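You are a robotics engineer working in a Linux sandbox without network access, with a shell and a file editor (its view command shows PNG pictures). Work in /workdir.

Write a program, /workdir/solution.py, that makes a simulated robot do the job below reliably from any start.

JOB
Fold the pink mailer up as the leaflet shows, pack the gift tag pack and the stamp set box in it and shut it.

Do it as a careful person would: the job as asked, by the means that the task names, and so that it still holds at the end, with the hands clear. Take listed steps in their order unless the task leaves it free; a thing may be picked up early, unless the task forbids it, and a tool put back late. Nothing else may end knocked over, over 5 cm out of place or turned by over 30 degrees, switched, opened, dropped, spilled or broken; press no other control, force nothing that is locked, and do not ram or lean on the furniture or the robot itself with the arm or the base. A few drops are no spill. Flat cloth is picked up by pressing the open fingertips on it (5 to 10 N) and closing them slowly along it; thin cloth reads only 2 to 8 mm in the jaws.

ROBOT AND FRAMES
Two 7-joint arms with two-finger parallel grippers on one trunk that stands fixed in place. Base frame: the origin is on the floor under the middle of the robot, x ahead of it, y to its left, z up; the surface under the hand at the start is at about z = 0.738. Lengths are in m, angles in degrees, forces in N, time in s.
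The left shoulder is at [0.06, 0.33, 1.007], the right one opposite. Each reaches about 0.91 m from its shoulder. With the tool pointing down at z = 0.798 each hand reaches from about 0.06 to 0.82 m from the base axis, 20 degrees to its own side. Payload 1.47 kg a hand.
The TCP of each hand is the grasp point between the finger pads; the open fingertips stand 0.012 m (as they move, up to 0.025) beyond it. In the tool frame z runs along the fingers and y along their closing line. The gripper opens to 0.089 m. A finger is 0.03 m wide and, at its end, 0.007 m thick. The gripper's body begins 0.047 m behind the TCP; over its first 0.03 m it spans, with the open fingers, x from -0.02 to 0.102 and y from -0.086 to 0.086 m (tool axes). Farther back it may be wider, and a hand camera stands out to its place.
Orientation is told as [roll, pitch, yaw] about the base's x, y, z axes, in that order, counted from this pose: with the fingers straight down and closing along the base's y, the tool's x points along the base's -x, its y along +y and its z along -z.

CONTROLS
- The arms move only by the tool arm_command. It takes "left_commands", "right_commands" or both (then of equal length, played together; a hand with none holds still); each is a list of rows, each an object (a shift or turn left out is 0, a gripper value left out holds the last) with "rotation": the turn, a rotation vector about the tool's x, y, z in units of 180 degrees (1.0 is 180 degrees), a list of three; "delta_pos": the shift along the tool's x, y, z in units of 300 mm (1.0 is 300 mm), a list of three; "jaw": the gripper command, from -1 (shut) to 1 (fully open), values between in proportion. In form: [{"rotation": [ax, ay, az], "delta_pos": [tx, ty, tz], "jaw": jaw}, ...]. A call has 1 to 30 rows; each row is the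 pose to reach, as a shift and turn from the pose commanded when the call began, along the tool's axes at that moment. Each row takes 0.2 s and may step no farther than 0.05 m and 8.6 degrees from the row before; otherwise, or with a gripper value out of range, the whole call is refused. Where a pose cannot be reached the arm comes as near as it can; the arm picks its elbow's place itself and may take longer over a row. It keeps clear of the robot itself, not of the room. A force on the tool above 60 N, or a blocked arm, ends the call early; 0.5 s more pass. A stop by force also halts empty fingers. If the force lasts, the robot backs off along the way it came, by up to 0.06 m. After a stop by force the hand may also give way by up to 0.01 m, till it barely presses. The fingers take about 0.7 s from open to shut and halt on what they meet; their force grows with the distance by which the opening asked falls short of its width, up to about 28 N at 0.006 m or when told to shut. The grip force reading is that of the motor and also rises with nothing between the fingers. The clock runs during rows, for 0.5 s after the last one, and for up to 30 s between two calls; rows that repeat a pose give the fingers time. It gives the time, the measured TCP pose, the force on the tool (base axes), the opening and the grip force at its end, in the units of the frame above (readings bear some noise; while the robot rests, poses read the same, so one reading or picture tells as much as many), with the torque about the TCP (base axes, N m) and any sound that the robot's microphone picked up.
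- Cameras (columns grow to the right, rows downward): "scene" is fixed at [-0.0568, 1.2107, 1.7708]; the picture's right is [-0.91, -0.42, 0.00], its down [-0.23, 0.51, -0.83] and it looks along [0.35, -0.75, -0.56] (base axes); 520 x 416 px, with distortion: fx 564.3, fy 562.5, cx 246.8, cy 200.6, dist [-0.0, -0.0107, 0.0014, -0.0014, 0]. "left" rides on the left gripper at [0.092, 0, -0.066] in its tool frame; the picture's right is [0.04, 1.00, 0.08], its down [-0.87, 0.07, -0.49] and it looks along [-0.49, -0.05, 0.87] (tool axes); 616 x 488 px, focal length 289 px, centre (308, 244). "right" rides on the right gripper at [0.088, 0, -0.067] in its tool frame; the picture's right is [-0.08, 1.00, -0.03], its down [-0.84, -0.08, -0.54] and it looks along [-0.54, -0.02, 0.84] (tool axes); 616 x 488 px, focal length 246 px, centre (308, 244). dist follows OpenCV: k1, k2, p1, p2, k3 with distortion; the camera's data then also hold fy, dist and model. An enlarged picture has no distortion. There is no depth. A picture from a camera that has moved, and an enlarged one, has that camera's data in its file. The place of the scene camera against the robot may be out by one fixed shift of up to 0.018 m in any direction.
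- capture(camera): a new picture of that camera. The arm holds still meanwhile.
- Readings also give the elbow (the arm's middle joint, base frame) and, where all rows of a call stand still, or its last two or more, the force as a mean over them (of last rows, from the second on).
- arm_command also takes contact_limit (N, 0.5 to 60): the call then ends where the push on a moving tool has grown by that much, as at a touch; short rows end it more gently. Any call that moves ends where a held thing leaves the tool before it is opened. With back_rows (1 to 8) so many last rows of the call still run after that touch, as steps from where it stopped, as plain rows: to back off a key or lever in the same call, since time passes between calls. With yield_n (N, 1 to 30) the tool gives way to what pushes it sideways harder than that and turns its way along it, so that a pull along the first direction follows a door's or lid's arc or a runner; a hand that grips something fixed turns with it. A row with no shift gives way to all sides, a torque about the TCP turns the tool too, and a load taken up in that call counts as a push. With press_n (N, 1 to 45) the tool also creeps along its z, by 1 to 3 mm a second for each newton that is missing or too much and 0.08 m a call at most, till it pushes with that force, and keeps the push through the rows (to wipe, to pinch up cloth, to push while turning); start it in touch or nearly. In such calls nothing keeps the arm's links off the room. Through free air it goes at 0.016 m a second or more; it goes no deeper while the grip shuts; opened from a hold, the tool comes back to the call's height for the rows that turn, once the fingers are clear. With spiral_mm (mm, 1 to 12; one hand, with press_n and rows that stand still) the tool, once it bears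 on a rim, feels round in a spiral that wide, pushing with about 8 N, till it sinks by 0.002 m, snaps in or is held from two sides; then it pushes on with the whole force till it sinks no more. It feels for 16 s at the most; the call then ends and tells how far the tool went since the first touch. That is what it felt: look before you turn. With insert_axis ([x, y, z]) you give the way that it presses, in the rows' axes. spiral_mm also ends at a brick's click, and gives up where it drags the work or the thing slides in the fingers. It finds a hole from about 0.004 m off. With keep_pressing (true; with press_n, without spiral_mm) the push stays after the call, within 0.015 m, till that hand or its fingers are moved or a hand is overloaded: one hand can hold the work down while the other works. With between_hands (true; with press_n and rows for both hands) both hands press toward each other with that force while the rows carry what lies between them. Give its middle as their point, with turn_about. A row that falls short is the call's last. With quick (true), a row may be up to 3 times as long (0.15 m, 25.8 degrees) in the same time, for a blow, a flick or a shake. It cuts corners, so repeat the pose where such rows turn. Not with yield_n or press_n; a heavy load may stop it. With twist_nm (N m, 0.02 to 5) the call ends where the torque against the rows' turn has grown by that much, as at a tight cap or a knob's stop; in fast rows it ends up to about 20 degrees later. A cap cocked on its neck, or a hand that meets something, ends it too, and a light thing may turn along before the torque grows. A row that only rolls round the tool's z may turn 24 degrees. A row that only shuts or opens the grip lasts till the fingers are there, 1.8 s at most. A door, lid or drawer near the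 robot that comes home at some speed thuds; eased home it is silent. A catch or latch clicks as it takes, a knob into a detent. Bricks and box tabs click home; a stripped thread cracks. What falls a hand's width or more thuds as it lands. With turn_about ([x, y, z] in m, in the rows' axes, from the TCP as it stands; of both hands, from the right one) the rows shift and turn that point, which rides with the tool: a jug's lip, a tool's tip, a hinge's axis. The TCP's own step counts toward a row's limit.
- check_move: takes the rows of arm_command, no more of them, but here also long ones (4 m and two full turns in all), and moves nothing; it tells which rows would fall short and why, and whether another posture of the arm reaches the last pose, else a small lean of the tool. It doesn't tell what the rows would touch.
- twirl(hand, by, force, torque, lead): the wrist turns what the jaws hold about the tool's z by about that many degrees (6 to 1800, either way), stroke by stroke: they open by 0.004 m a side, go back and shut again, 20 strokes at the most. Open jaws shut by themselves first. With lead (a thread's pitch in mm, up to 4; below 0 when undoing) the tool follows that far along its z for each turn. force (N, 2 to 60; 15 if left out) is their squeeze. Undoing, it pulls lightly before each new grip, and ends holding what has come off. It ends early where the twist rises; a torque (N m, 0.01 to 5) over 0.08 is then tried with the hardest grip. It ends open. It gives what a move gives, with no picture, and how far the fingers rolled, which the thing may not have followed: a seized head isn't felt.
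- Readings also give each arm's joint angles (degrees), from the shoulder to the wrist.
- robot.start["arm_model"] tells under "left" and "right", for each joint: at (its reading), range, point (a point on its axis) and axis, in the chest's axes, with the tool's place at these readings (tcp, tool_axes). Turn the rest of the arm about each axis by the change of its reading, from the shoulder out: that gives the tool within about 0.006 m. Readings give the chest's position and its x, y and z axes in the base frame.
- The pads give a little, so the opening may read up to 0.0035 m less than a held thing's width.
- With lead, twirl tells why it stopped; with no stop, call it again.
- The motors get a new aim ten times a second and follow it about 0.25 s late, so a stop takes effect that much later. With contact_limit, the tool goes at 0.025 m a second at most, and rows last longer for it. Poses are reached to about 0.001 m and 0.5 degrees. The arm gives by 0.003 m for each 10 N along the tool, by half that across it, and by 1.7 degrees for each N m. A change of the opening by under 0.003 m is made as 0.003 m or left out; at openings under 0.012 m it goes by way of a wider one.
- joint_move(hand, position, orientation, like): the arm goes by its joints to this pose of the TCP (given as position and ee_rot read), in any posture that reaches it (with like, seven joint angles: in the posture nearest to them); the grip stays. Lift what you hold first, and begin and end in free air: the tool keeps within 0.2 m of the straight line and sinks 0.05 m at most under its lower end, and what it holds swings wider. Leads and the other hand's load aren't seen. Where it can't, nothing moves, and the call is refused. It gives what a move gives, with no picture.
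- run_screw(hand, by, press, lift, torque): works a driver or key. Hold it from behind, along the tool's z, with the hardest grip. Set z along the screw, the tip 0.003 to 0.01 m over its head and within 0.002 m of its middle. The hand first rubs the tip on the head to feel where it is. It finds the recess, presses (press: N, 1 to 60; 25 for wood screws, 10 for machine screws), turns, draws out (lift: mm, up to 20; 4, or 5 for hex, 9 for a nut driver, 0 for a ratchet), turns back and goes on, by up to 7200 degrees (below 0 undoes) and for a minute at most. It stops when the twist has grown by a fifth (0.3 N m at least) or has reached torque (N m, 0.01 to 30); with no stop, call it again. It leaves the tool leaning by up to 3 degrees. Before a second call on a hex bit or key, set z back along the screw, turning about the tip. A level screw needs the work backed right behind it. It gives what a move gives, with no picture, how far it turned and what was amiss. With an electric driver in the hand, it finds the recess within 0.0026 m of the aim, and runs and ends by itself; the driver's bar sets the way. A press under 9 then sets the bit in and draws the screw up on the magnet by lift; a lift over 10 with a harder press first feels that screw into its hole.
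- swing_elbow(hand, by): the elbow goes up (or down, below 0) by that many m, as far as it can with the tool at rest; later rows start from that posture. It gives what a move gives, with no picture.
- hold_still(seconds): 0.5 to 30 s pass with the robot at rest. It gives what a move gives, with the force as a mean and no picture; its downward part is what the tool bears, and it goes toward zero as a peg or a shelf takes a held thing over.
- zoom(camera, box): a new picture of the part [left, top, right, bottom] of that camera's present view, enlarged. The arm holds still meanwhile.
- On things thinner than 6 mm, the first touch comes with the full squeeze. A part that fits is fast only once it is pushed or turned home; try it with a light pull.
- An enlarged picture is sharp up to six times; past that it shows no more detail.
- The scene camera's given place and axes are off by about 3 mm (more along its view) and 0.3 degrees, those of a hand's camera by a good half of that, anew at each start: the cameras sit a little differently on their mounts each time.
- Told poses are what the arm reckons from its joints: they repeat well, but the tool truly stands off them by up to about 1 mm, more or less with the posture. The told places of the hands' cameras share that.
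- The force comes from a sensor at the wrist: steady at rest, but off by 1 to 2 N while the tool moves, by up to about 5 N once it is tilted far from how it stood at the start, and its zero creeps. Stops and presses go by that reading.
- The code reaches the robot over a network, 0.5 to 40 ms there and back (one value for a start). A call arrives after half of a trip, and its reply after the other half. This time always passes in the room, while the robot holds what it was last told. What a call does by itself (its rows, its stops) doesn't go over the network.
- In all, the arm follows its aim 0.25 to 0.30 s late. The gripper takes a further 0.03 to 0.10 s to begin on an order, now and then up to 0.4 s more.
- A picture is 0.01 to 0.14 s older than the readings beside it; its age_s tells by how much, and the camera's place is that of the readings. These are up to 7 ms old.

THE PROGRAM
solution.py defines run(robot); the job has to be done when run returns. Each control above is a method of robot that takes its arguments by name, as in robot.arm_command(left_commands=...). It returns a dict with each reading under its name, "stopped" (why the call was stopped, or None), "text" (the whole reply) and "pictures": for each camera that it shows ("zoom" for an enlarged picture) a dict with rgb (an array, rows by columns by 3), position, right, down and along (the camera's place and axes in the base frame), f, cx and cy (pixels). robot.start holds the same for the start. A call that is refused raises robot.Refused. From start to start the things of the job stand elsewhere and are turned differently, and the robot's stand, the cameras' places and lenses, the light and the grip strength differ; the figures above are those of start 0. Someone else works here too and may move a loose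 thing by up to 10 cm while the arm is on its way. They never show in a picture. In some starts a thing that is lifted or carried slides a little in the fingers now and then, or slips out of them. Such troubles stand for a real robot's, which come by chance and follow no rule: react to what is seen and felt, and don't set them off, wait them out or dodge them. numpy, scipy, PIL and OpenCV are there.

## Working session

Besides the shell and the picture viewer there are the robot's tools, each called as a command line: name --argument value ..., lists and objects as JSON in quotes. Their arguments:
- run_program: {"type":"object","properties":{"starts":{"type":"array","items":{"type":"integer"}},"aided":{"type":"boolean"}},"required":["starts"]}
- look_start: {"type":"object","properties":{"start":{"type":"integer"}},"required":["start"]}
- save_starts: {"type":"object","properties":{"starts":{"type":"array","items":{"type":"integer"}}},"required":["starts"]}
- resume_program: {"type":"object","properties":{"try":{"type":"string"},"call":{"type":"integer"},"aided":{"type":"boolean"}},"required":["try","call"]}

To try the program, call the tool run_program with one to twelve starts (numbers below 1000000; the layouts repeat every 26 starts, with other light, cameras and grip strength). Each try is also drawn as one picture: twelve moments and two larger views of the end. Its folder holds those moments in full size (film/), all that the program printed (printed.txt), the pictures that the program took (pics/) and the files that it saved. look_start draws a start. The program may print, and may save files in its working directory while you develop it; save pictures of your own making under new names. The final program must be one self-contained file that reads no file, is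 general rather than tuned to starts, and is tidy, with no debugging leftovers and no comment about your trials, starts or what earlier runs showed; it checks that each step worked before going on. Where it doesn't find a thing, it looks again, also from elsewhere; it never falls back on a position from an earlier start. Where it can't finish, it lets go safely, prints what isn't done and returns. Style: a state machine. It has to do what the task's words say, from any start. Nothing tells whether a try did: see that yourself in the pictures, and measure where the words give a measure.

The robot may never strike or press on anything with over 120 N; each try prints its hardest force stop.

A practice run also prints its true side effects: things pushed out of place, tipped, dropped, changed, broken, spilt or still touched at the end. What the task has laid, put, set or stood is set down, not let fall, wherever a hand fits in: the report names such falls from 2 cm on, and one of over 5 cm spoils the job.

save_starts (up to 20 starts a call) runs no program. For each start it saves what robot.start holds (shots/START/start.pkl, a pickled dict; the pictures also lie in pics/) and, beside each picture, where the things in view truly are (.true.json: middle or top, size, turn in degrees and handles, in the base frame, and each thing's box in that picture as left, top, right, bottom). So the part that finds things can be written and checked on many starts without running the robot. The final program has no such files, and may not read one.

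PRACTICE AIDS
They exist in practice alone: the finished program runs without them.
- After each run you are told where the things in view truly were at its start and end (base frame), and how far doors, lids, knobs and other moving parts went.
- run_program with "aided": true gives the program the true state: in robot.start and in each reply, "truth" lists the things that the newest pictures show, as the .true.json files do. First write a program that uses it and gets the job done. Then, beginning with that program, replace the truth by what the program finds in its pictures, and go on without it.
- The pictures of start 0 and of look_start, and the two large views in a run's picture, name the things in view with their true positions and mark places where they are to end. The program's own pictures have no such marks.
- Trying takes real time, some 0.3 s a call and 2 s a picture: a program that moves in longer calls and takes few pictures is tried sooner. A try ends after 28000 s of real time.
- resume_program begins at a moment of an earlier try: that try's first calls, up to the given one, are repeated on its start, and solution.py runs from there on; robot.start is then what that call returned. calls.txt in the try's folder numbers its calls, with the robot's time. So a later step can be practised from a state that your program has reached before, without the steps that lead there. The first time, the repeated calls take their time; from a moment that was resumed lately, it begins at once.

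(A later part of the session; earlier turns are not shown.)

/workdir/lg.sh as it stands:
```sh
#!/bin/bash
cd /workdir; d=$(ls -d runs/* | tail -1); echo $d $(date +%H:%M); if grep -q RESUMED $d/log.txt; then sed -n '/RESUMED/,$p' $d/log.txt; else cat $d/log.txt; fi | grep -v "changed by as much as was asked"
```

run_program --starts '[7]' --aided true

```text
start 7: the program ran to its end; ended at 21 s after 13 calls; force stops 0; side effects: swap box right side is still touched; swap box left side is still touched; picture: runs/013_start7/film.png
truly, at the start (base frame, m): pink mailer middle [0.512, 0.016, 0.751], turned -84.0 degrees; gift tag pack middle [0.59, 0.325, 0.758], turned 155.0 degrees; pink mailer inside top [0.516, 0.016, 0.752], turned -84.0 degrees; stamp set box middle [0.516, -0.27, 0.757], turned 103.0 degrees; pink mailer right front ear middle [0.441, -0.101, 0.751], turned to -0.0 degrees (shut 90.0, open 0.0); pink mailer right inner wall middle [0.531, -0.169, 0.751], turned to 0.0 degrees (shut 90.0, open 0.0); pink mailer right wall top middle [0.528, -0.136, 0.751], turned to 0.0 degrees (shut 90.0, open 0.0); pink mailer left front ear middle [0.418, 0.115, 0.751], turned to -0.0 degrees (shut 90.0, open 0.0); pink mailer left wall top middle [0.497, 0.168, 0.751], turned to 0.0 degrees (shut 90.0, open 0.0); pink mailer left inner wall middle [0.493, 0.201, 0.751], turned to 0.0 degrees (shut 90.0, open 0.0); pink mailer right outer wall middle [0.524, -0.103, 0.751], turned to -0.0 degrees (shut 90.0, open 0.0); pink mailer left outer wall middle [0.5, 0.134, 0.751], turned to -0.0 degrees (shut 90.0, open 0.0); pink mailer left back ear middle [0.584, 0.132, 0.751], turned to 0.0 degrees (shut 90.0, open 0.0); pink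 mailer front wall middle [0.428, 0.007, 0.751], turned to 0.0 degrees (shut 90.0, open 0.0); pink mailer right back ear middle [0.606, -0.084, 0.751], turned to 0.0 degrees (shut 90.0, open 0.0); pink mailer back wall middle [0.596, 0.024, 0.751], turned to -0.0 degrees (shut 90.0, open 0.0)
truly, at the end (base frame, m): pink mailer middle [0.483, 0.017, 0.751], turned -96.0 degrees; gift tag pack middle [0.59, 0.325, 0.758], turned 155.0 degrees; pink mailer inside top [0.487, 0.016, 0.752], turned -96.0 degrees; stamp set box middle [0.516, -0.27, 0.757], turned 103.0 degrees; pink mailer left outer wall middle [0.495, 0.135, 0.751], turned to -0.0 degrees (shut 90.0, open 0.0); pink mailer right outer wall middle [0.47, -0.102, 0.751], turned to -0.0 degrees (shut 90.0, open 0.0); pink mailer right wall top middle [0.467, -0.135, 0.751], turned to 0.2 degrees (shut 90.0, open 0.0); pink mailer left wall top middle [0.499, 0.169, 0.751], turned to 0.2 degrees (shut 90.0, open 0.0); pink mailer right inner wall middle [0.463, -0.168, 0.751], turned to 0.0 degrees (shut 90.0, open 0.0); pink mailer left inner wall middle [0.502, 0.202, 0.751], turned to 0.0 degrees (shut 90.0, open 0.0); pink mailer left back ear middle [0.577, 0.116, 0.751], turned to 0.0 degrees (shut 90.0, open 0.0); pink mailer right front ear middle [0.389, -0.083, 0.751], turned to 0.0 degrees (shut 90.0, open 0.0); pink mailer right back ear middle [0.554, -0.1, 0.751], turned to 0.0 degrees (shut 90.0, open 0.0); pink mailer left front ear middle [0.411, 0.134, 0.751], turned to 0.0 degrees (shut 90.0, open 0.0); pink mailer back wall middle [0.567, 0.008, 0.751], turned to 0.0 degrees (shut 90.0, open 0.0); pink mailer front wall middle [0.399, 0.026, 0.751], turned to 0.1 degrees (shut 90.0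, open 0.0)
truly, parts that move: pink mailer right front ear turns from 90 (shut) to 0 (open) degrees: -0 at the start, -0 to -0 on the way, 0 at the end; pink mailer right inner wall turns from 90 (shut) to 0 (open) degrees: 0 at the start, 0 to 0 on the way, 0 at the end; pink mailer right wall top turns from 90 (shut) to 0 (open) degrees: 0 at the start, 0 to 0.2 on the way, 0.2 at the end; pink mailer left front ear turns from 90 (shut) to 0 (open) degrees: -0 at the start, -0 to -0 on the way, 0 at the end; pink mailer left wall top turns from 90 (shut) to 0 (open) degrees: 0 at the start, 0 to 0.2 on the way, 0.2 at the end; pink mailer left inner wall turns from 90 (shut) to 0 (open) degrees: 0 at the start, 0 to 0 on the way, 0 at the end; pink mailer right outer wall turns from 90 (shut) to 0 (open) degrees: -0 at the start, -0 to 0.1 on the way, -0 at the end; pink mailer left outer wall turns from 90 (shut) to 0 (open) degrees: -0 at the start, -0 to 0.1 on the way, -0 at the end
```

```bash
cd /workdir; ./lg.sh
```

```text
runs/013_start7 03:25
#3 touch r p=[0.5121 0.0167 0.7639] F=[0.2 0.2 0.6] T=[0.02, 0.01, 0.0] M[0.513, 0.016, 0.751] -84.0 t0 
#4 press r p=[0.5148 0.019  0.7633] F=[-4.6 -2.8 19.8] T=[-0.34, 0.17, -0.04] M[0.516, 0.018, 0.751] -84.0 t0 
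#5 drag r p=[0.4818 0.0189 0.762 ] F=[ 5.4 -0.3 18.9] T=[0.05, 0.14, -0.03] M[0.483, 0.02, 0.751] -84.0 t0 
#6 turn+20 r p=[0.4778 0.0207 0.7593] F=[ 0.2  1.2 18.9] T=[0.01, 0.01, -0.41] M[0.482, 0.02, 0.751] -84.0 t0 
#7 turn-20 r p=[0.4766 0.0215 0.7562] F=[-1.   0.5 17.9] T=[0.01, 0.02, 0.3] M[0.482, 0.02, 0.751] -84.0 t0 
   >> ['stopped in row 1 (right hand): the held thing left the tool; the commanded pose is now the measured one']
#11 press l p=[0.4684 0.1458 0.7764] F=[-3.3  3.  12. ] T=[-0.02, 0.13, 0.0] r p=[ 0.4942 -0.1121  0.776 ] F=[-3.5 -2.9 11.2] T=[-0.05, 0.06, 0.03] M[0.481, 0.017, 0.751] -84.0 t0 
#12 turn 25 l p=[0.4172 0.1286 0.7764] F=[ 1.6  1.9 10.1] T=[0.0, 0.04, -0.07] r p=[ 0.5473 -0.0937  0.7761] F=[-2.6 -2.7  9. ] T=[-0.07, 0.04, 0.02] M[0.483, 0.016, 0.751] -62.0 t0 
#13 turn -40 l p=[0.5007 0.1433 0.7762] F=[-3.1  1.7  9.3] T=[-0.04, 0.12, -0.05] r p=[ 0.4645 -0.1102  0.7759] F=[ 3.1 -0.1 10.4] T=[0.08, 0.06, 0.02] M[0.483, 0.017, 0.751] -96.0 t0 
real time 26
```

```bash
cd /workdir; cat > rec.py <<'EOF'
import pickle,glob
def load(run):
    out=[]
    with open(glob.glob(f'/workdir/runs/{run}*')[0]+'/rec.pkl','rb') as f:
        while True:
            try: out.append(pickle.load(f))
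            except EOFError: return out
EOF
python3 -c "
from rec import load
for i,(n,r) in enumerate(load('013')):
    if 3<=i<=10: print(i,r['time_s'],r['right_position'],r['right_ee_rot'],r['right_grip_width'],r['right_finger_force'],r['right_joint angles'],[l for l in r['text'].split('\n') if not l.startswith(('left','right','chest','time'))])
print(r.keys())
for i,(n,r) in enumerate(load('010')):
    if i in (10,11,14,20,30): print(i,r['time_s'],r['right_position'],r['right_ee_rot'],r['right_grip_width'],r['right_finger_force'],r['left_joint angles'],r['left_elbow'])
"; python3 -c "import mujoco;print(mujoco.__version__)"
```

```text
3 5.8 [0.5121, 0.0167, 0.7639] [0.0, -0.1, 179.9] 0.0888 0.0 [50.9, 35.8, -15.0, 103.8, 13.1, 42.1, 29.0] ["stopped in row 1 (right hand): the force on the tool changed by as much as was asked; the commanded pose now lies on the row's line, as far along as the tool got"]
4 7.0 [0.5148, 0.019, 0.7633] [0.1, 0.3, 179.8] 0.0892 0.2 [51.0, 36.5, -15.0, 103.0, 12.9, 42.0, 29.4] []
5 8.3 [0.4818, 0.0189, 0.762] [-0.8, 0.8, 179.5] 0.0907 4.3 [53.5, 32.0, -14.7, 111.1, 12.9, 37.3, 31.2] []
6 10.1 [0.4778, 0.0207, 0.7593] [-0.1, 0.1, -160.5] 0.0916 3.9 [49.8, 32.1, -10.4, 110.6, 8.9, 38.0, 14.5] []
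7 11.0 [0.4766, 0.0215, 0.7562] [0.0, -0.2, -178.4] 0.0916 1.6 [52.9, 32.9, -13.5, 110.3, 12.0, 38.3, 30.3] []
8 11.9 [0.4732, 0.0168, 0.7833] [0.7, -0.9, -179.0] 0.0888 0.0 [53.5, 29.3, -14.5, 110.6, 10.5, 42.6, 31.9] ['stopped in row 1 (right hand): the held thing left the tool; the commanded pose is now the measured one']
9 14.6 [0.4931, -0.1123, 0.7905] [0.0, -0.1, -179.9] 0.0 22.7 [44.3, 19.7, -17.7, 124.8, 9.9, 36.9, 19.4] []
10 16.2 [0.4927, -0.1122, 0.7769] [0.0, -0.1, -179.9] 0.0 23.1 [43.8, 21.4, -17.0, 125.0, 10.9, 35.0, 18.8] []
dict_keys(['stopped', 'text', 'time_s', 'left_position', 'left_ee_rot', 'left_wrist_force', 'left_moment', 'left_grip_width', 'left_finger_force', 'left_joint angles', 'left_elbow', 'right_position', 'right_ee_rot', 'right_wrist_force', 'right_moment', 'right_grip_width', 'right_finger_force', 'right_joint angles', 'right_elbow', "left joints allow a turn about the tool's z of", "right joints allow a turn about the tool's z of", 'chest position', 'chest axes', 'truth', 'pictures'])
10 18.7 [0.4407, 0.0393, 0.7668] [0.1, -12.2, -174.1] 0.0888 0.0 [24.5, 9.5, 56.5, 150.1, -78.1, 59.6, 150.9] [0.1122, 0.2581, 1.2911]
11 20.0 [0.4411, 0.0411, 0.7657] [0.1, -10.9, -174.2] 0.0892 0.3 [24.5, 9.5, 56.5, 150.1, -78.1, 59.6, 150.9] [0.1122, 0.2581, 1.2911]
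14 23.0 [0.4413, 0.0413, 0.7657] [0.1, -10.9, -174.2] 0.0892 1.3 [24.6, 18.7, 48.9, 148.3, -90.4, 61.5, 155.4] [0.1591, 0.2412, 1.2728]
20 31.1 [0.4427, 0.0424, 0.7656] [0.2, -10.7, -174.3] 0.0895 1.0 [19.9, 11.5, 47.5, 148.6, -90.0, 54.4, 148.9] [0.1339, 0.262, 1.287]
30 46.1 [0.4426, 0.0427, 0.7656] [0.2, -10.7, -174.3] 0.0895 0.6 [16.8, 13.9, 44.3, 146.1, -95.4, 53.1, 147.6] [0.1521, 0.2641, 1.2819]
3.10.0
```

```bash
cd /workdir
cat > lsim.py <<'EOF'
"""Rough local model of blank + two floating grippers, with the robot's call interface (truth only)."""
import math, pickle, numpy as np, mujoco, cv2
from scipy.spatial.transform import Rotation as Rot
from scipy.spatial import ConvexHull
DOWN = np.diag([-1., 1, -1]); TZ = 0.745
def panels():
    P = {}
    rect = lambda a, b, c, d: [(a, c), (b, c), (b, d), (a, d)]
    P['floor'] = (None, (0, 0), None, rect(-88.3, 88.3, -54, 54), 0)
    P['front wall'] = ('floor', (0, -54), (-1, 0, 0), rect(-84.9, 84.9, -114.4, -54), 170)
    P['back wall'] = ('floor', (0, 54), (1, 0, 0), rect(-84.9, 84.9, 54, 114.8), 170)
    P['lid'] = ('back wall', (0, 114.8), (1, 0, 0), rect(-77, 77, 114.8, 219.4), 154)
    t = [(71.5, 219.4), (71.5, 252), (65, 267), (50, 273)]
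    P['tuck flap'] = ('lid', (0, 219.4), (1, 0, 0), t + [(-a, b) for a, b in t], 143)
    for s, n in ((1, 'right'), (-1, 'left')):
        m = lambda pts, f=1: [(s * a, f * b) for a, b in pts]
        ax = (0, -s, 0)
        ear = [(84.9, 56.5), (129.5, 56.5), (133.8, 61), (133.8, 96.4), (109.4, 110.5), (84.9, 112)]
        P[n + ' front ear'] = ('front wall', (s * 84.9, -85), ax, m(ear, -1), 56)
        P[n + ' back ear'] = ('back wall', (s * 84.9, 85), ax, m(ear), 56)
        P[n + ' outer wall'] = ('floor', (s * 88.3, 0), ax, m(rect(88.3, 149.4, -54.7, 54.7)), 108)
        P[n + ' wall top'] = (n + ' outer wall', (s * 149.4, 0), ax, m(rect(149.4, 156.1, -51, 51)), 102)
        P[n + ' inner wall'] = (n + ' wall top', (s * 156.1, 0), ax, m([(156.1, -50.5), (213.5, -47.5), (213.5, 47.5), (156.1, 50.5)]), 101)
        P[n + ' lid wing'] = ('lid', (s * 77, 165), ax, m([(77, 116.6), (88, 118.6), (100, 126.6), (113, 140.7), (122, 152.8), (127.4, 162), (127.4, 194), (77, 211.6)]), 95)
    return P
PAN = panels()
f3 = lambda a, k=1e-3: ' '.join('%.6f' % (x * k) for x in np.ravel(a))
def build(o):
    meshes = []
    def mesh(name, v): meshes.append(f'<mesh name="{name}" vertex="{f3(v)}"/>'); return name
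    def body(n):
        par, piv, ax, poly, L = PAN[n]
        v = [(a - piv[0], b - piv[1], z) for a, b in poly for z in (-1.5, 1.5)]
        isbox = len(poly) == 4 and 'inner' not in n
        if isbox:
            lo, hi = np.min(v, 0), np.max(v, 0); g = f'type="box" pos="{f3((lo + hi) / 2)}" size="{f3((hi - lo) / 2)}"'
        else: g = f'type="mesh" mesh="{mesh(n, v)}"'
        g = f'<geom name="{n}" {g} density="170" rgba=".9 .55 .68 1"/>'
        kids = ''.join(body(k) for k in PAN if PAN[k][0] == n)
        if par is None: return f'<body name="{n}" pos="{o["x"]} {o["y"]} {TZ + 0.0015}" euler="0 0 {o["yaw"]}"><freejoint name="box"/>{g}{kids}</body>'
        pp = PAN[par][1]; hi = o.get('roll_lim', 100) if ('top' in n or 'inner' in n) else 178
        return f'<body name="{n}" pos="{f3((piv[0] - pp[0], piv[1] - pp[1], 0))}"><joint name="{n}" axis="{f3(ax, 1)}" range="-90 {hi}" armature="2e-5" damping="{L * 2e-5}" solreflimit="0.004 1" solimplimit=".99 .999 .001"/>{g}{kids}</body>'
    def link(a, b, hx, ht):
        a, b = np.array(a, float), np.array(b, float); d = b - a; ang = math.degrees(math.atan2(-d[0], d[1]))
        return f'type="box" pos="{f3((0, *(a + b) / 2))}" size="{f3((hx, ht, np.linalg.norm(d) / 2 + ht * .6))}" euler="{ang} 0 0"'
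    def hand(h, ct):
        c = f'contype="{ct}" conaffinity="{7 - ct}" friction="{o["muf"]}"'
        B = c + ' rgba=".25 .25 .25 1"'; Wt = c + ' rgba=".92 .92 .95 1"'
        bm = mesh(h + 'body', [(x * a, y * b, z) for a, b, z in ((25, 47, -47.5), (26, 50, -55), (37, 45, -150)) for x in (-1, 1) for y in (-1, 1)])
        s = f'<body name="{h}" gravcomp="1"><freejoint name="{h}"/><inertial pos="0 0 0" mass="2" diaginertia=".02 .02 .02"/>'
        s += f'<geom name="{h}:body" type="mesh" mesh="{bm}" {Wt}/><geom name="{h}:wrist" type="cylinder" pos="0 0 -.215" size=".04 .068" {Wt}/>'
        s += f'<geom name="{h}:plate" type="box" pos="-.0455 0 -.1025" size=".0115 .017 .0175" {B}/><geom name="{h}:camera" type="box" pos=".091 0 -.082" euler="0 -31 0" size=".014 .014 .013" {B}/>'
        s += f'<geom name="{h}:stalk" type="box" pos=".06 0 -.105" euler="0 -33 0" size=".03 .004 .004" {B}/>'
        for k, n in ((1, 'a'), (-1, 'b')):
            J = f'axis="{-k} 0 0" armature="0.001" damping="0.02"'; I = '<inertial pos="0 0 .02" mass=".03" diaginertia="1e-5 1e-5 1e-5"/>'
            s += f'<body pos="0 {k * .02} -.0757" gravcomp="1">{I}<joint name="{h}{n}1" {J}/><geom name="{h}:link{n}" {link((0, 0), (-k * 9.5, 54.2), 14, 5.5)} {B}/>'
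            s += f'<body pos="0 {-k * .0095} .0542" gravcomp="1">{I}<joint name="{h}{n}2" {J}/>'
            s += f'<geom name="{h}:pad{n}" type="box" pos="{f3((0, -k * 9.5, 25))}" size="{f3((15, 1, 19.5))}" contype="{ct}" conaffinity="{7 - ct}" friction="{o["mup"]}" rgba=".1 .1 .1 1"/>'
            s += f'<geom name="{h}:tip{n}" type="box" pos="{f3((0, -k * 7, 25.5))}" size="{f3((15.5, 2.8, 20))}" {B}/>'
            if o.get('hull'):
                pts = [(x * a, k * (y - 10.5), z + 21.5) for x in (-1, 1) for a, y, z in ((15.5, 6, 24), (15.5, 1, 24), (15.5, 1, -16), (6, 13, 15), (7, 30, -33), (7, 24, -42))]
                s += f'<geom name="{h}:rib{n}" type="mesh" mesh="{mesh(h + n, pts)}" {B}/>'
            else:
                s += f'<geom name="{h}:rib{n}" type="box" pos="{f3((0, -k * 1, 18))}" size="{f3((8, 3.5, 18.5))}" {B}/><geom name="{h}:heel{n}" {link((0, 0), (k * 15, -15), 7, 6)} {B}/>'
            s += '</body></body>'
            s += f'<body pos="0 {k * .035} -.0909" gravcomp="1">{I}<joint name="{h}{n}3" {J}/><geom name="{h}:arm{n}" {link((0, 0), (k * 11, 49), 6, 5.5)} {B}/><geom name="{h}:elb{n}" {link((k * 11, 49), (-k * 9.5, 54.2), 6, 5.5)} {B}/></body>'
        return s + '</body>'
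    S = 'solref=".004 1" solimp=".99 .999 .001"'
    eq = ''.join(f'<joint joint1="{h}{j}" joint2="{h}a1" polycoef="0 {k} 0 0 0" {S}/>' for h in ('left', 'right') for j, k in (('a2', -1), ('a3', 1), ('b1', 1), ('b2', -1), ('b3', 1)))
    act = ''.join(f'<position name="{h}" joint="{h}a1" kp="55" kv=".3" forcerange="-3 3"/>' for h in ('left', 'right'))
    a = math.radians(o['turn']); r = o['edge'] + 0.4
    items = ''.join(f'<body name="{n}" pos="{x} {y} {TZ + sz[2] / 2}" euler="0 0 {yaw}"><freejoint/><geom name="{n}" type="box" size="{f3(sz, .5)}" mass=".03" rgba="{col} 1"/></body>' for n, x, y, yaw, sz, col in o['items'])
    W = f'<geom name="table" type="box" pos="{r * math.cos(a)} {r * math.sin(a)} {TZ - .015}" euler="0 0 {o["turn"]}" size=".4 .7 .015" rgba=".85 .82 .7 1"/>' + body('floor') + hand('left', 2) + hand('right', 4) + items
    return mujoco.MjModel.from_xml_string(f'''<mujoco><option timestep=".002" integrator="implicitfast" cone="elliptic" impratio="5"><flag multiccd="enable"/></option>
      <default><geom {S} friction="{o["mut"]}" contype="1" conaffinity="7"/></default><asset>{''.join(meshes)}</asset><worldbody>{W}</worldbody><equality>{eq}</equality><actuator>{act}</actuator></mujoco>''')

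MODEL = pickle.load(open('/workdir/shots/0/start.pkl', 'rb'))['arm_model']
def _rv(a, t):
    K = np.array([[0, -a[2], a[1]], [a[2], 0, -a[0]], [-a[1], a[0], 0]]); return np.eye(3) + math.sin(t) * K + (1 - math.cos(t)) * K @ K
class Arm:
    def __init__(s, h):
        m = MODEL[h]; s.q0 = np.radians(m['at']); s.q = s.q0.copy(); s.pt = np.array(m['point']) + [0, 0, 1.007]
        s.ax = np.array(m['axis']); s.ax /= np.linalg.norm(s.ax, axis=1)[:, None]
        s.tcp = np.array(m['tcp']) + [0, 0, 1.007]; s.lim = np.radians(np.array(m['range']) + [5, -5])
    def fk(s, q):
        R, t = np.eye(3), np.zeros(3); P, A = [], []
        for i in range(7):
            P.append(R @ s.pt[i] + t); A.append(R @ s.ax[i]); Q = _rv(s.ax[i], q[i] - s.q0[i]); t = t + R @ (s.pt[i] - Q @ s.pt[i]); R = R @ Q
        return R @ s.tcp + t, R @ DOWN, np.array(P), np.array(A)
    def ik(s, p, R, n=8):
        q = s.q
        for it in range(n):
            p1, R1, P, A = s.fk(q); e = np.r_[p - p1, 0.3 * Rot.from_matrix(R @ R1.T).as_rotvec()]
            if it > 2 and np.linalg.norm(e) < 2e-4: break
            J = np.vstack([np.cross(A, p1 - P).T, 0.3 * A.T]); Ji = J.T @ np.linalg.inv(J @ J.T + 1e-5 * np.eye(6))
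            g = np.zeros(7); g[:3] = np.cross(A[:3], P[3] - P[:3])[:, 2] * 0.25
            g += 0.5 * (np.maximum(0, s.lim[:, 0] + .15 - q) - np.maximum(0, q - s.lim[:, 1] + .15))
            q = np.clip(q + np.clip(Ji @ e + (g - Ji @ (J @ g)) * (it < 5), -.3, .3), s.lim[:, 0], s.lim[:, 1])
        s.q = q; s.P = P; return np.linalg.norm(e)

def jaw_angle(w): return math.asin((w * 500 - 9.5) / 55.03) + math.asin(9.5 / 55.03)
class Refused(Exception): pass
class Sim:
    Refused = Refused
    def __init__(s, **kw):
        s.o = o = dict(dict(edge=0.33, turn=0, x=0.42, y=0, yaw=-90, mut=.28, muf=.45, mup=1.0, k0=.53, k1=.64, M=1.0, items=[], ik=True), **kw)
        s.m = m = build(o); s.d = d = mujoco.MjData(m)
        s.names = [n for n in PAN if n != 'floor']
        s.jid = np.array([m.joint(n).id for n in s.names]); s.qa = m.jnt_qposadr[s.jid]; s.L = np.array([PAN[n][4] for n in s.names]) / 170
        s.amax = np.full(len(s.names), 4.); s.k = np.full(len(s.names), o['k0']); s.locked = {}
        s.H = ('left', 'right'); s.cmd = {}; s.aim = {}; s.jaw = {}; s.jawnow = {}; s.keep = {}; s.F = {}; s.arm = {h: Arm(h) for h in s.H}
        for h, y in zip(s.H, (.2, -.2)):
            s.cmd[h] = (np.array([.45, y, 1.02]), DOWN.copy()); s.aim[h] = [s.cmd[h][0].copy(), np.array([0, 0, 1., 0])]; s.jaw[h] = s.jawnow[h] = .0888; s.F[h] = np.zeros(3)
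            s.set_hand(h, *s.cmd[h], .0888)
            a = m.joint(h).dofadr[0]; m.dof_damping[a:a + 3] = 150; m.dof_damping[a + 3:a + 6] = 1.6
        s.bid = {h: m.body(h).id for h in s.H}; s.touch = {}; s.warn = set(); s.frames = []; s.sounds = []; s.film = None; s.jr = {h: [] for h in s.H}
        mujoco.mj_forward(m, d); s.start = s.reply()
    def set_hand(s, h, p, R, w):
        s.d.joint(h).qpos[:] = np.r_[p, Rot.from_matrix(R).as_quat(scalar_first=True)]
        for j, k in (('a1', 1), ('a2', -1), ('a3', 1), ('b1', 1), ('b2', -1), ('b3', 1)): s.d.joint(h + j).qpos[0] = k * jaw_angle(w)
    def angles(s): return dict(zip(s.names, np.degrees(s.d.qpos[s.qa])))
    def tick(s):
        m, d = s.m, s.d; dt = .02
        a = np.degrees(d.qpos[s.qa]); new = np.maximum(s.amax, a)
        s.k = s.o['k0'] + (s.k - s.o['k0']) * np.maximum(s.amax - 9, .01) / np.maximum(new - 9, .01); s.amax = new
        rest = s.k * np.maximum(s.amax - 9, 0); load = np.clip((a - rest) / (s.amax - rest), 0, 1)
        s.k = np.minimum(s.o['k1'], s.k + dt * (s.o['k1'] - s.o['k0']) / 8 * (load > .8))
        m.jnt_stiffness[s.jid] = s.o['M'] * s.L * np.interp(s.amax, [4, 10, 22, 45, 130], [.075, .135, .17, .19, .2]) / np.radians(s.amax - rest); m.qpos_spring[s.qa] = np.radians(rest)
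        for n, sg in (('left', -1), ('right', 1)):
            b = d.body(n + ' inner wall'); f = d.body('floor'); tip = f.xmat.reshape(3, 3).T @ (b.xpos + b.xmat.reshape(3, 3)[:, 0] * sg * .059 - f.xpos)
            if n not in s.locked and tip[2] < .006 and .0795 < sg * tip[0] < .086: s.locked[n] = 1; s.sounds.append('a click')
            if n in s.locked:
                for k in (' outer wall', ' wall top', ' inner wall'): j = m.joint(n + k); j.stiffness = 2; m.qpos_spring[j.qposadr[0]] = math.pi / 2 + .04
        tgt = {}
        for i, h in enumerate(s.H):
            if h in s.keep:
                ax, N = s.keep[h]; s.cmd[h] = (s.cmd[h][0] + ax * np.clip((N + s.F[h] @ ax) * .001, -.02, .02) * dt, s.cmd[h][1])
            q = np.empty(4); mujoco.mju_mat2Quat(q, s.cmd[h][1].ravel()); A = s.aim[h]; q *= np.sign(q @ A[1])
            A[0] += (s.cmd[h][0] - A[0]) * .2; A[1] += (q - A[1]) * .2; A[1] /= np.linalg.norm(A[1])
            s.jawnow[h] += np.clip(s.jaw[h] - s.jawnow[h], -.127 * dt, .127 * dt); d.ctrl[i] = jaw_angle(s.jawnow[h] if s.jawnow[h] > 1e-4 else -.004)
        e = np.empty(3)
        for _ in range(5):
            for h in s.H:
                b = s.bid[h]; A = s.aim[h]; d.xfrc_applied[b, :3] = 3000 * (A[0] - d.xpos[b]); mujoco.mju_subQuat(e, A[1], d.xquat[b]); d.xfrc_applied[b, 3:] = 34 * d.xmat[b].reshape(3, 3) @ e
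            mujoco.mj_step(m, d, 2)
        F = {h: np.zeros(3) for h in s.H}; f6 = np.empty(6); now = {}
        gs = d.contact.geom
        for i in np.nonzero((m.geom_contype[gs] > 1).any(1))[0]:
            mujoco.mj_contactForce(m, d, i, f6); f = d.contact.frame[i].reshape(3, 3).T @ f6[:3]
            ns = [m.geom(g).name for g in gs[i]]
            for n, sg in zip(ns, (-1, 1)):
                if ':' in n: F[n.split(':')[0]] += sg * f
            key = tuple(sorted(ns, key=lambda n: ':' not in n)); now[key] = now.get(key, 0) + f6[0]
        for k, v in now.items(): s.touch[k] = max(s.touch.get(k, 0), v)
        for h in s.H: s.F[h] += (F[h] - s.F[h]) * .4
        if s.film and round(d.time / dt) % round(s.film / dt) == 0: s.frames.append(('%.1f' % d.time, d.qpos.copy()))
    def pose(s, h): b = s.d.body(h); return b.xpos.copy(), b.xmat.reshape(3, 3).copy()
    def reply(s, stopped=None):
        d = s.d; r = {'stopped': stopped, 'time_s': round(d.time, 2), 'text': ''.join('\nheard: ' + x for x in s.sounds), 'pictures': {}}; s.sounds = []
        for h in s.H:
            p, R = s.pose(h); r[h + '_position'] = p.tolist(); r[h + '_ee_rot'] = Rot.from_matrix(R @ DOWN).as_euler('xyz', degrees=True).tolist()
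            r[h + '_wrist_force'] = s.F[h].tolist(); r[h + '_moment'] = [0, 0, 0]; r[h + '_joint angles'] = np.degrees(s.arm[h].q).tolist()
            r[h + '_grip_width'] = max(0, (55.03 * math.sin(d.joint(h + 'a1').qpos[0] - math.asin(9.5 / 55.03)) + 9.5) / 500)
        def thing(n, b): R = b.xmat.reshape(3, 3); return dict(name=n, centre=np.round(b.xpos, 4).tolist(), yaw=round(math.degrees(math.atan2(R[1, 0], R[0, 0])), 1), tilt=round(math.degrees(math.acos(min(1, R[2, 2])))))
        r['truth'] = [thing('pink mailer', d.body('floor'))] + [dict(name='pink mailer ' + n, now=a) for n, a in s.angles().items()] + [dict(thing(it[0], d.body(it[0])), size=it[4]) for it in s.o['items']]
        return r
    def wait(s, t):
        for _ in range(round(t / .02)): s.tick()
    def hold_still(s, seconds): s.wait(seconds); return s.reply()
    def capture(s, camera): return s.reply()
    def arm_command(s, left_commands=None, right_commands=None, contact_limit=None, press_n=None, keep_pressing=False, quick=False, insert_axis=None):
        rows = {h: r for h, r in zip(s.H, (left_commands, right_commands)) if r}; n = len(next(iter(rows.values()))); assert 1 <= n <= 30
        R0 = {h: s.cmd[h][1] for h in rows}; F0 = {h: s.F[h].copy() for h in rows}; prev = {h: (np.zeros(3), Rot.identity()) for h in rows}; stopped = None
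        for h in rows:
            s.keep.pop(h, None)
            if press_n: s.keep[h] = (R0[h] @ np.array(insert_axis or [0, 0, 1.]), press_n)
        for i in range(n):
            seg = {}; ticks = 10
            for h in rows:
                row = rows[h][i]; p = np.array(row.get('delta_pos', [0, 0, 0])) * .3; Q = Rot.from_rotvec(np.array(row.get('rotation', [0, 0, 0])) * math.pi)
                dp = p - prev[h][0]; rv = (prev[h][1].inv() * Q).as_rotvec(); prev[h] = (p, Q); k = 3 if quick else 1
                if np.linalg.norm(dp) > .05 * k or np.degrees(np.linalg.norm(rv)) > max(8.6 * k, 24 if np.hypot(*rv[:2]) < 1e-3 else 0): raise Refused('step too long')
                if 'jaw' in row: s.jaw[h] = (row['jaw'] + 1) / 2 * .0888
                if contact_limit: ticks = max(ticks, int(np.linalg.norm(dp) / .0005))
                seg[h] = (R0[h] @ dp, rv)
            if all(np.abs(np.r_[g]).max() < 1e-7 for g in seg.values()): ticks = max(10, *[int(abs(s.jaw[h] - s.jawnow[h]) / .127 / .02) + 3 for h in rows])
            for t in range(ticks):
                for h, (dp, rv) in seg.items(): s.cmd[h] = (s.cmd[h][0] + dp / ticks, s.cmd[h][1] @ _rv(rv / (np.linalg.norm(rv) + 1e-12), np.linalg.norm(rv) / ticks))
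                s.tick()
                for h in rows:
                    if np.linalg.norm(s.F[h]) > 60: stopped = 'force limit'; s.warn.add('FORCE STOP ' + h)
                    elif contact_limit and np.linalg.norm(s.F[h] - F0[h]) > contact_limit: stopped = 'the force on the tool changed by as much as was asked'
                if stopped: break
            if stopped:
                for h in rows: s.cmd[h] = (s.pose(h)[0], s.cmd[h][1]); s.aim[h][0][:] = s.cmd[h][0]
                break
            if s.o['ik']:
                for h in rows:
                    if s.arm[h].ik(*s.cmd[h]) > .002: s.warn.add('IK ' + h)
                    s.jr[h].append(np.r_[np.degrees(s.arm[h].q), s.arm[h].P[3, 2] * 100])
        s.wait(.5)
        if press_n and not keep_pressing:
            for h in rows: s.keep.pop(h, None)
        return s.reply(stopped)

_HULL = {}
def hulls(m):
    if id(m) not in _HULL:
        out = []
        for g in range(m.ngeom):
            z = m.geom_size[g]
            if m.geom_type[g] == 6: v = np.array([(a, b, c) for a in (-1, 1) for b in (-1, 1) for c in (-1, 1)]) * z
            elif m.geom_type[g] == 5: v = np.array([(z[0] * math.cos(a), z[0] * math.sin(a), c * z[1]) for a in np.arange(10) * math.pi / 5 for c in (-1, 1)])
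            else: i = m.geom_dataid[g]; v = m.mesh_vert[m.mesh_vertadr[i]:m.mesh_vertadr[i] + m.mesh_vertnum[i]].astype(float)
            E = ConvexHull(v).equations; E = E[np.unique(np.round(E[:, :3], 2) + 0., axis=0, return_index=True)[1]]
            out.append((v, [(e[:3], np.nonzero(np.abs(v @ e[:3] + e[3]) < 1e-4)[0]) for e in E]))
        _HULL[id(m)] = out
    return _HULL[id(m)]
def render(m, d, centre, az, el, span=.36, n=330):
    a, e = math.radians(az), math.radians(el); f = np.array([math.cos(a) * math.cos(e), math.sin(a) * math.cos(e), -math.sin(e)]); r = np.array([math.sin(a), -math.cos(a), 0]); C = np.array([r, np.cross(f, r), f])
    im = np.full((n, n, 3), 255, np.uint8); zb = np.full((n, n), 1e9); ids = np.zeros((n, n), np.int32); k = n / span; cnt = 0
    for g, (v, faces) in enumerate(hulls(m)):
        R = C @ d.geom_xmat[g].reshape(3, 3); P = (v @ R.T + C @ (d.geom_xpos[g] - centre)) * k + [n / 2, n / 2, 0]
        for nrm, idx in faces:
            nn = R @ nrm; cnt += 1
            if nn[2] > -.02 or len(idx) < 3: continue
            q = P[idx]; mask = np.zeros((n, n), np.uint8); cv2.fillConvexPoly(mask, cv2.convexHull(np.round(q[:, :2] * 8).astype(np.int32)), 1, shift=3)
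            ys, xs = np.nonzero(mask); z = np.clip(q[0, 2] - (nn[0] * (xs - q[0, 0]) + nn[1] * (ys - q[0, 1])) / nn[2], q[:, 2].min(), q[:, 2].max()); ok = z < zb[ys, xs]; ys, xs = ys[ok], xs[ok]
            zb[ys, xs] = z[ok]; ids[ys, xs] = cnt; im[ys, xs] = np.clip((m.geom_rgba[g, 2::-1] * .85 + .15) * 255 * (.7 + .3 * (nn @ [.35, -.6, -.7])), 0, 255)
    ed = np.zeros((n, n), bool); ed[1:] |= ids[1:] != ids[:-1]; ed[:, 1:] |= ids[:, 1:] != ids[:, :-1]; im[ed] = im[ed] * .7
    return im
def sheet(sim, frames, views, out, cols=6, span=.36, at=(0, 0, .08), n=320):
    d = mujoco.MjData(sim.m); ims = []
    for tag, q in frames:
        d.qpos[:] = q; mujoco.mj_kinematics(sim.m, d); b = d.body('floor'); R = b.xmat.reshape(3, 3); yaw = math.degrees(math.atan2(R[1, 0], R[0, 0]))
        c = np.r_[b.xpos[:2], TZ] + Rot.from_euler('z', yaw, degrees=True).apply(at)
        im = np.vstack([render(sim.m, d, c, yaw + 90 + az, el, span, n) for az, el in views]); cv2.putText(im, tag, (3, 13), 0, .45, (200, 0, 0)); im[:, -1] = 0; im[-1] = 0; ims.append(im)
    cols = min(cols, len(ims)); ims += [ims[0] * 0] * (-len(ims) % cols)
    cv2.imwrite(out, np.vstack([np.hstack(ims[i:i + cols]) for i in range(0, len(ims), cols)]))
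if __name__ == '__main__':
    import time
    s = Sim(); t = time.time(); r = s.arm_command(left_commands=[{'delta_pos': [0, -.05 * i, .1 * i], 'jaw': 0} for i in range(1, 9)]); r = s.arm_command(left_commands=[{}] * 8, press_n=20)
    print(r['time_s'], time.time() - t, r['left_position'], r['left_wrist_force'], r['left_grip_width'], s.touch, s.warn)
    sheet(s, [('a', s.d.qpos)], [(0, 5), (60, 30)], 'pics/m.png')
EOF
python3 lsim.py
```

```text
4.2 0.5257430076599121 [0.45000041593784756, 0.08001930849424535, 0.7712937399884771] [0.0016455255203508597, 0.060043141405682905, 19.99926420155037] 0.044583126228394505 {('left:tipb', 'floor'): np.float64(10.192545643609321), ('left:tipa', 'left outer wall'): np.float64(9.94180418471801)} set()
```

```bash
cd /workdir && ls -la && ls src runs && cat mk.sh lg.sh
```

```text
total 84
drwxr-xr-x  7 agent agent  4096 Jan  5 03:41 .
drwxr-xr-x 22 root  root   4096 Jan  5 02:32 ..
-rwxr-xr-x  1 agent agent   216 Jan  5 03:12 lg.sh
-rw-r--r--  1 agent agent 20118 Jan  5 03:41 lsim.py
-rwxr-xr-x  1 agent agent   261 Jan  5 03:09 mk.sh
-rw-r--r--  1 agent agent   657 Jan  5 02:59 mont.py
-rw-r--r--  1 agent agent  1628 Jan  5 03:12 ortho.py
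-rw-r--r--  1 agent agent  1020 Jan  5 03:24 outline.py
drwxr-xr-x  2 agent agent  4096 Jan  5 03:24 pics
-rw-r--r--  1 agent agent   224 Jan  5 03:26 rec.py
drwxr-xr-x 14 agent agent  4096 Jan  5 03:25 runs
drwxr-xr-x 15 agent agent  4096 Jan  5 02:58 shots
-rw-r--r--  1 agent agent  7064 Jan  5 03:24 solution.py
drwxr-xr-x  2 agent agent  4096 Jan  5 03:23 src
drwxr-xr-x  3 agent agent  4096 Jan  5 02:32 start0
runs:
002_start2
003_start7
004_start2
005_start7
006_start7
007_start7
008_start7
009_start7
010_start7
011_start7
012_start7
013_start7

src:
e1.py
e2.py
e3.py
e3head.py
e4.py
e5.py
e6.py
lib0.py
shim.py
#!/bin/bash
# mk.sh "files" [try call]
cd /workdir; cat $1 src/shim.py > solution.py
if [ -n "$2" ]; then echo "RESUME = ('$2', $3)" >> solution.py; else echo "RESUME = (None, 0)" >> solution.py; fi
python3 -c "import ast;ast.parse(open('solution.py').read())"
#!/bin/bash
cd /workdir; d=$(ls -d runs/* | tail -1); echo $d $(date +%H:%M); if grep -q RESUMED $d/log.txt; then sed -n '/RESUMED/,$p' $d/log.txt; else cat $d/log.txt; fi | grep -v "changed by as much as was asked"
```

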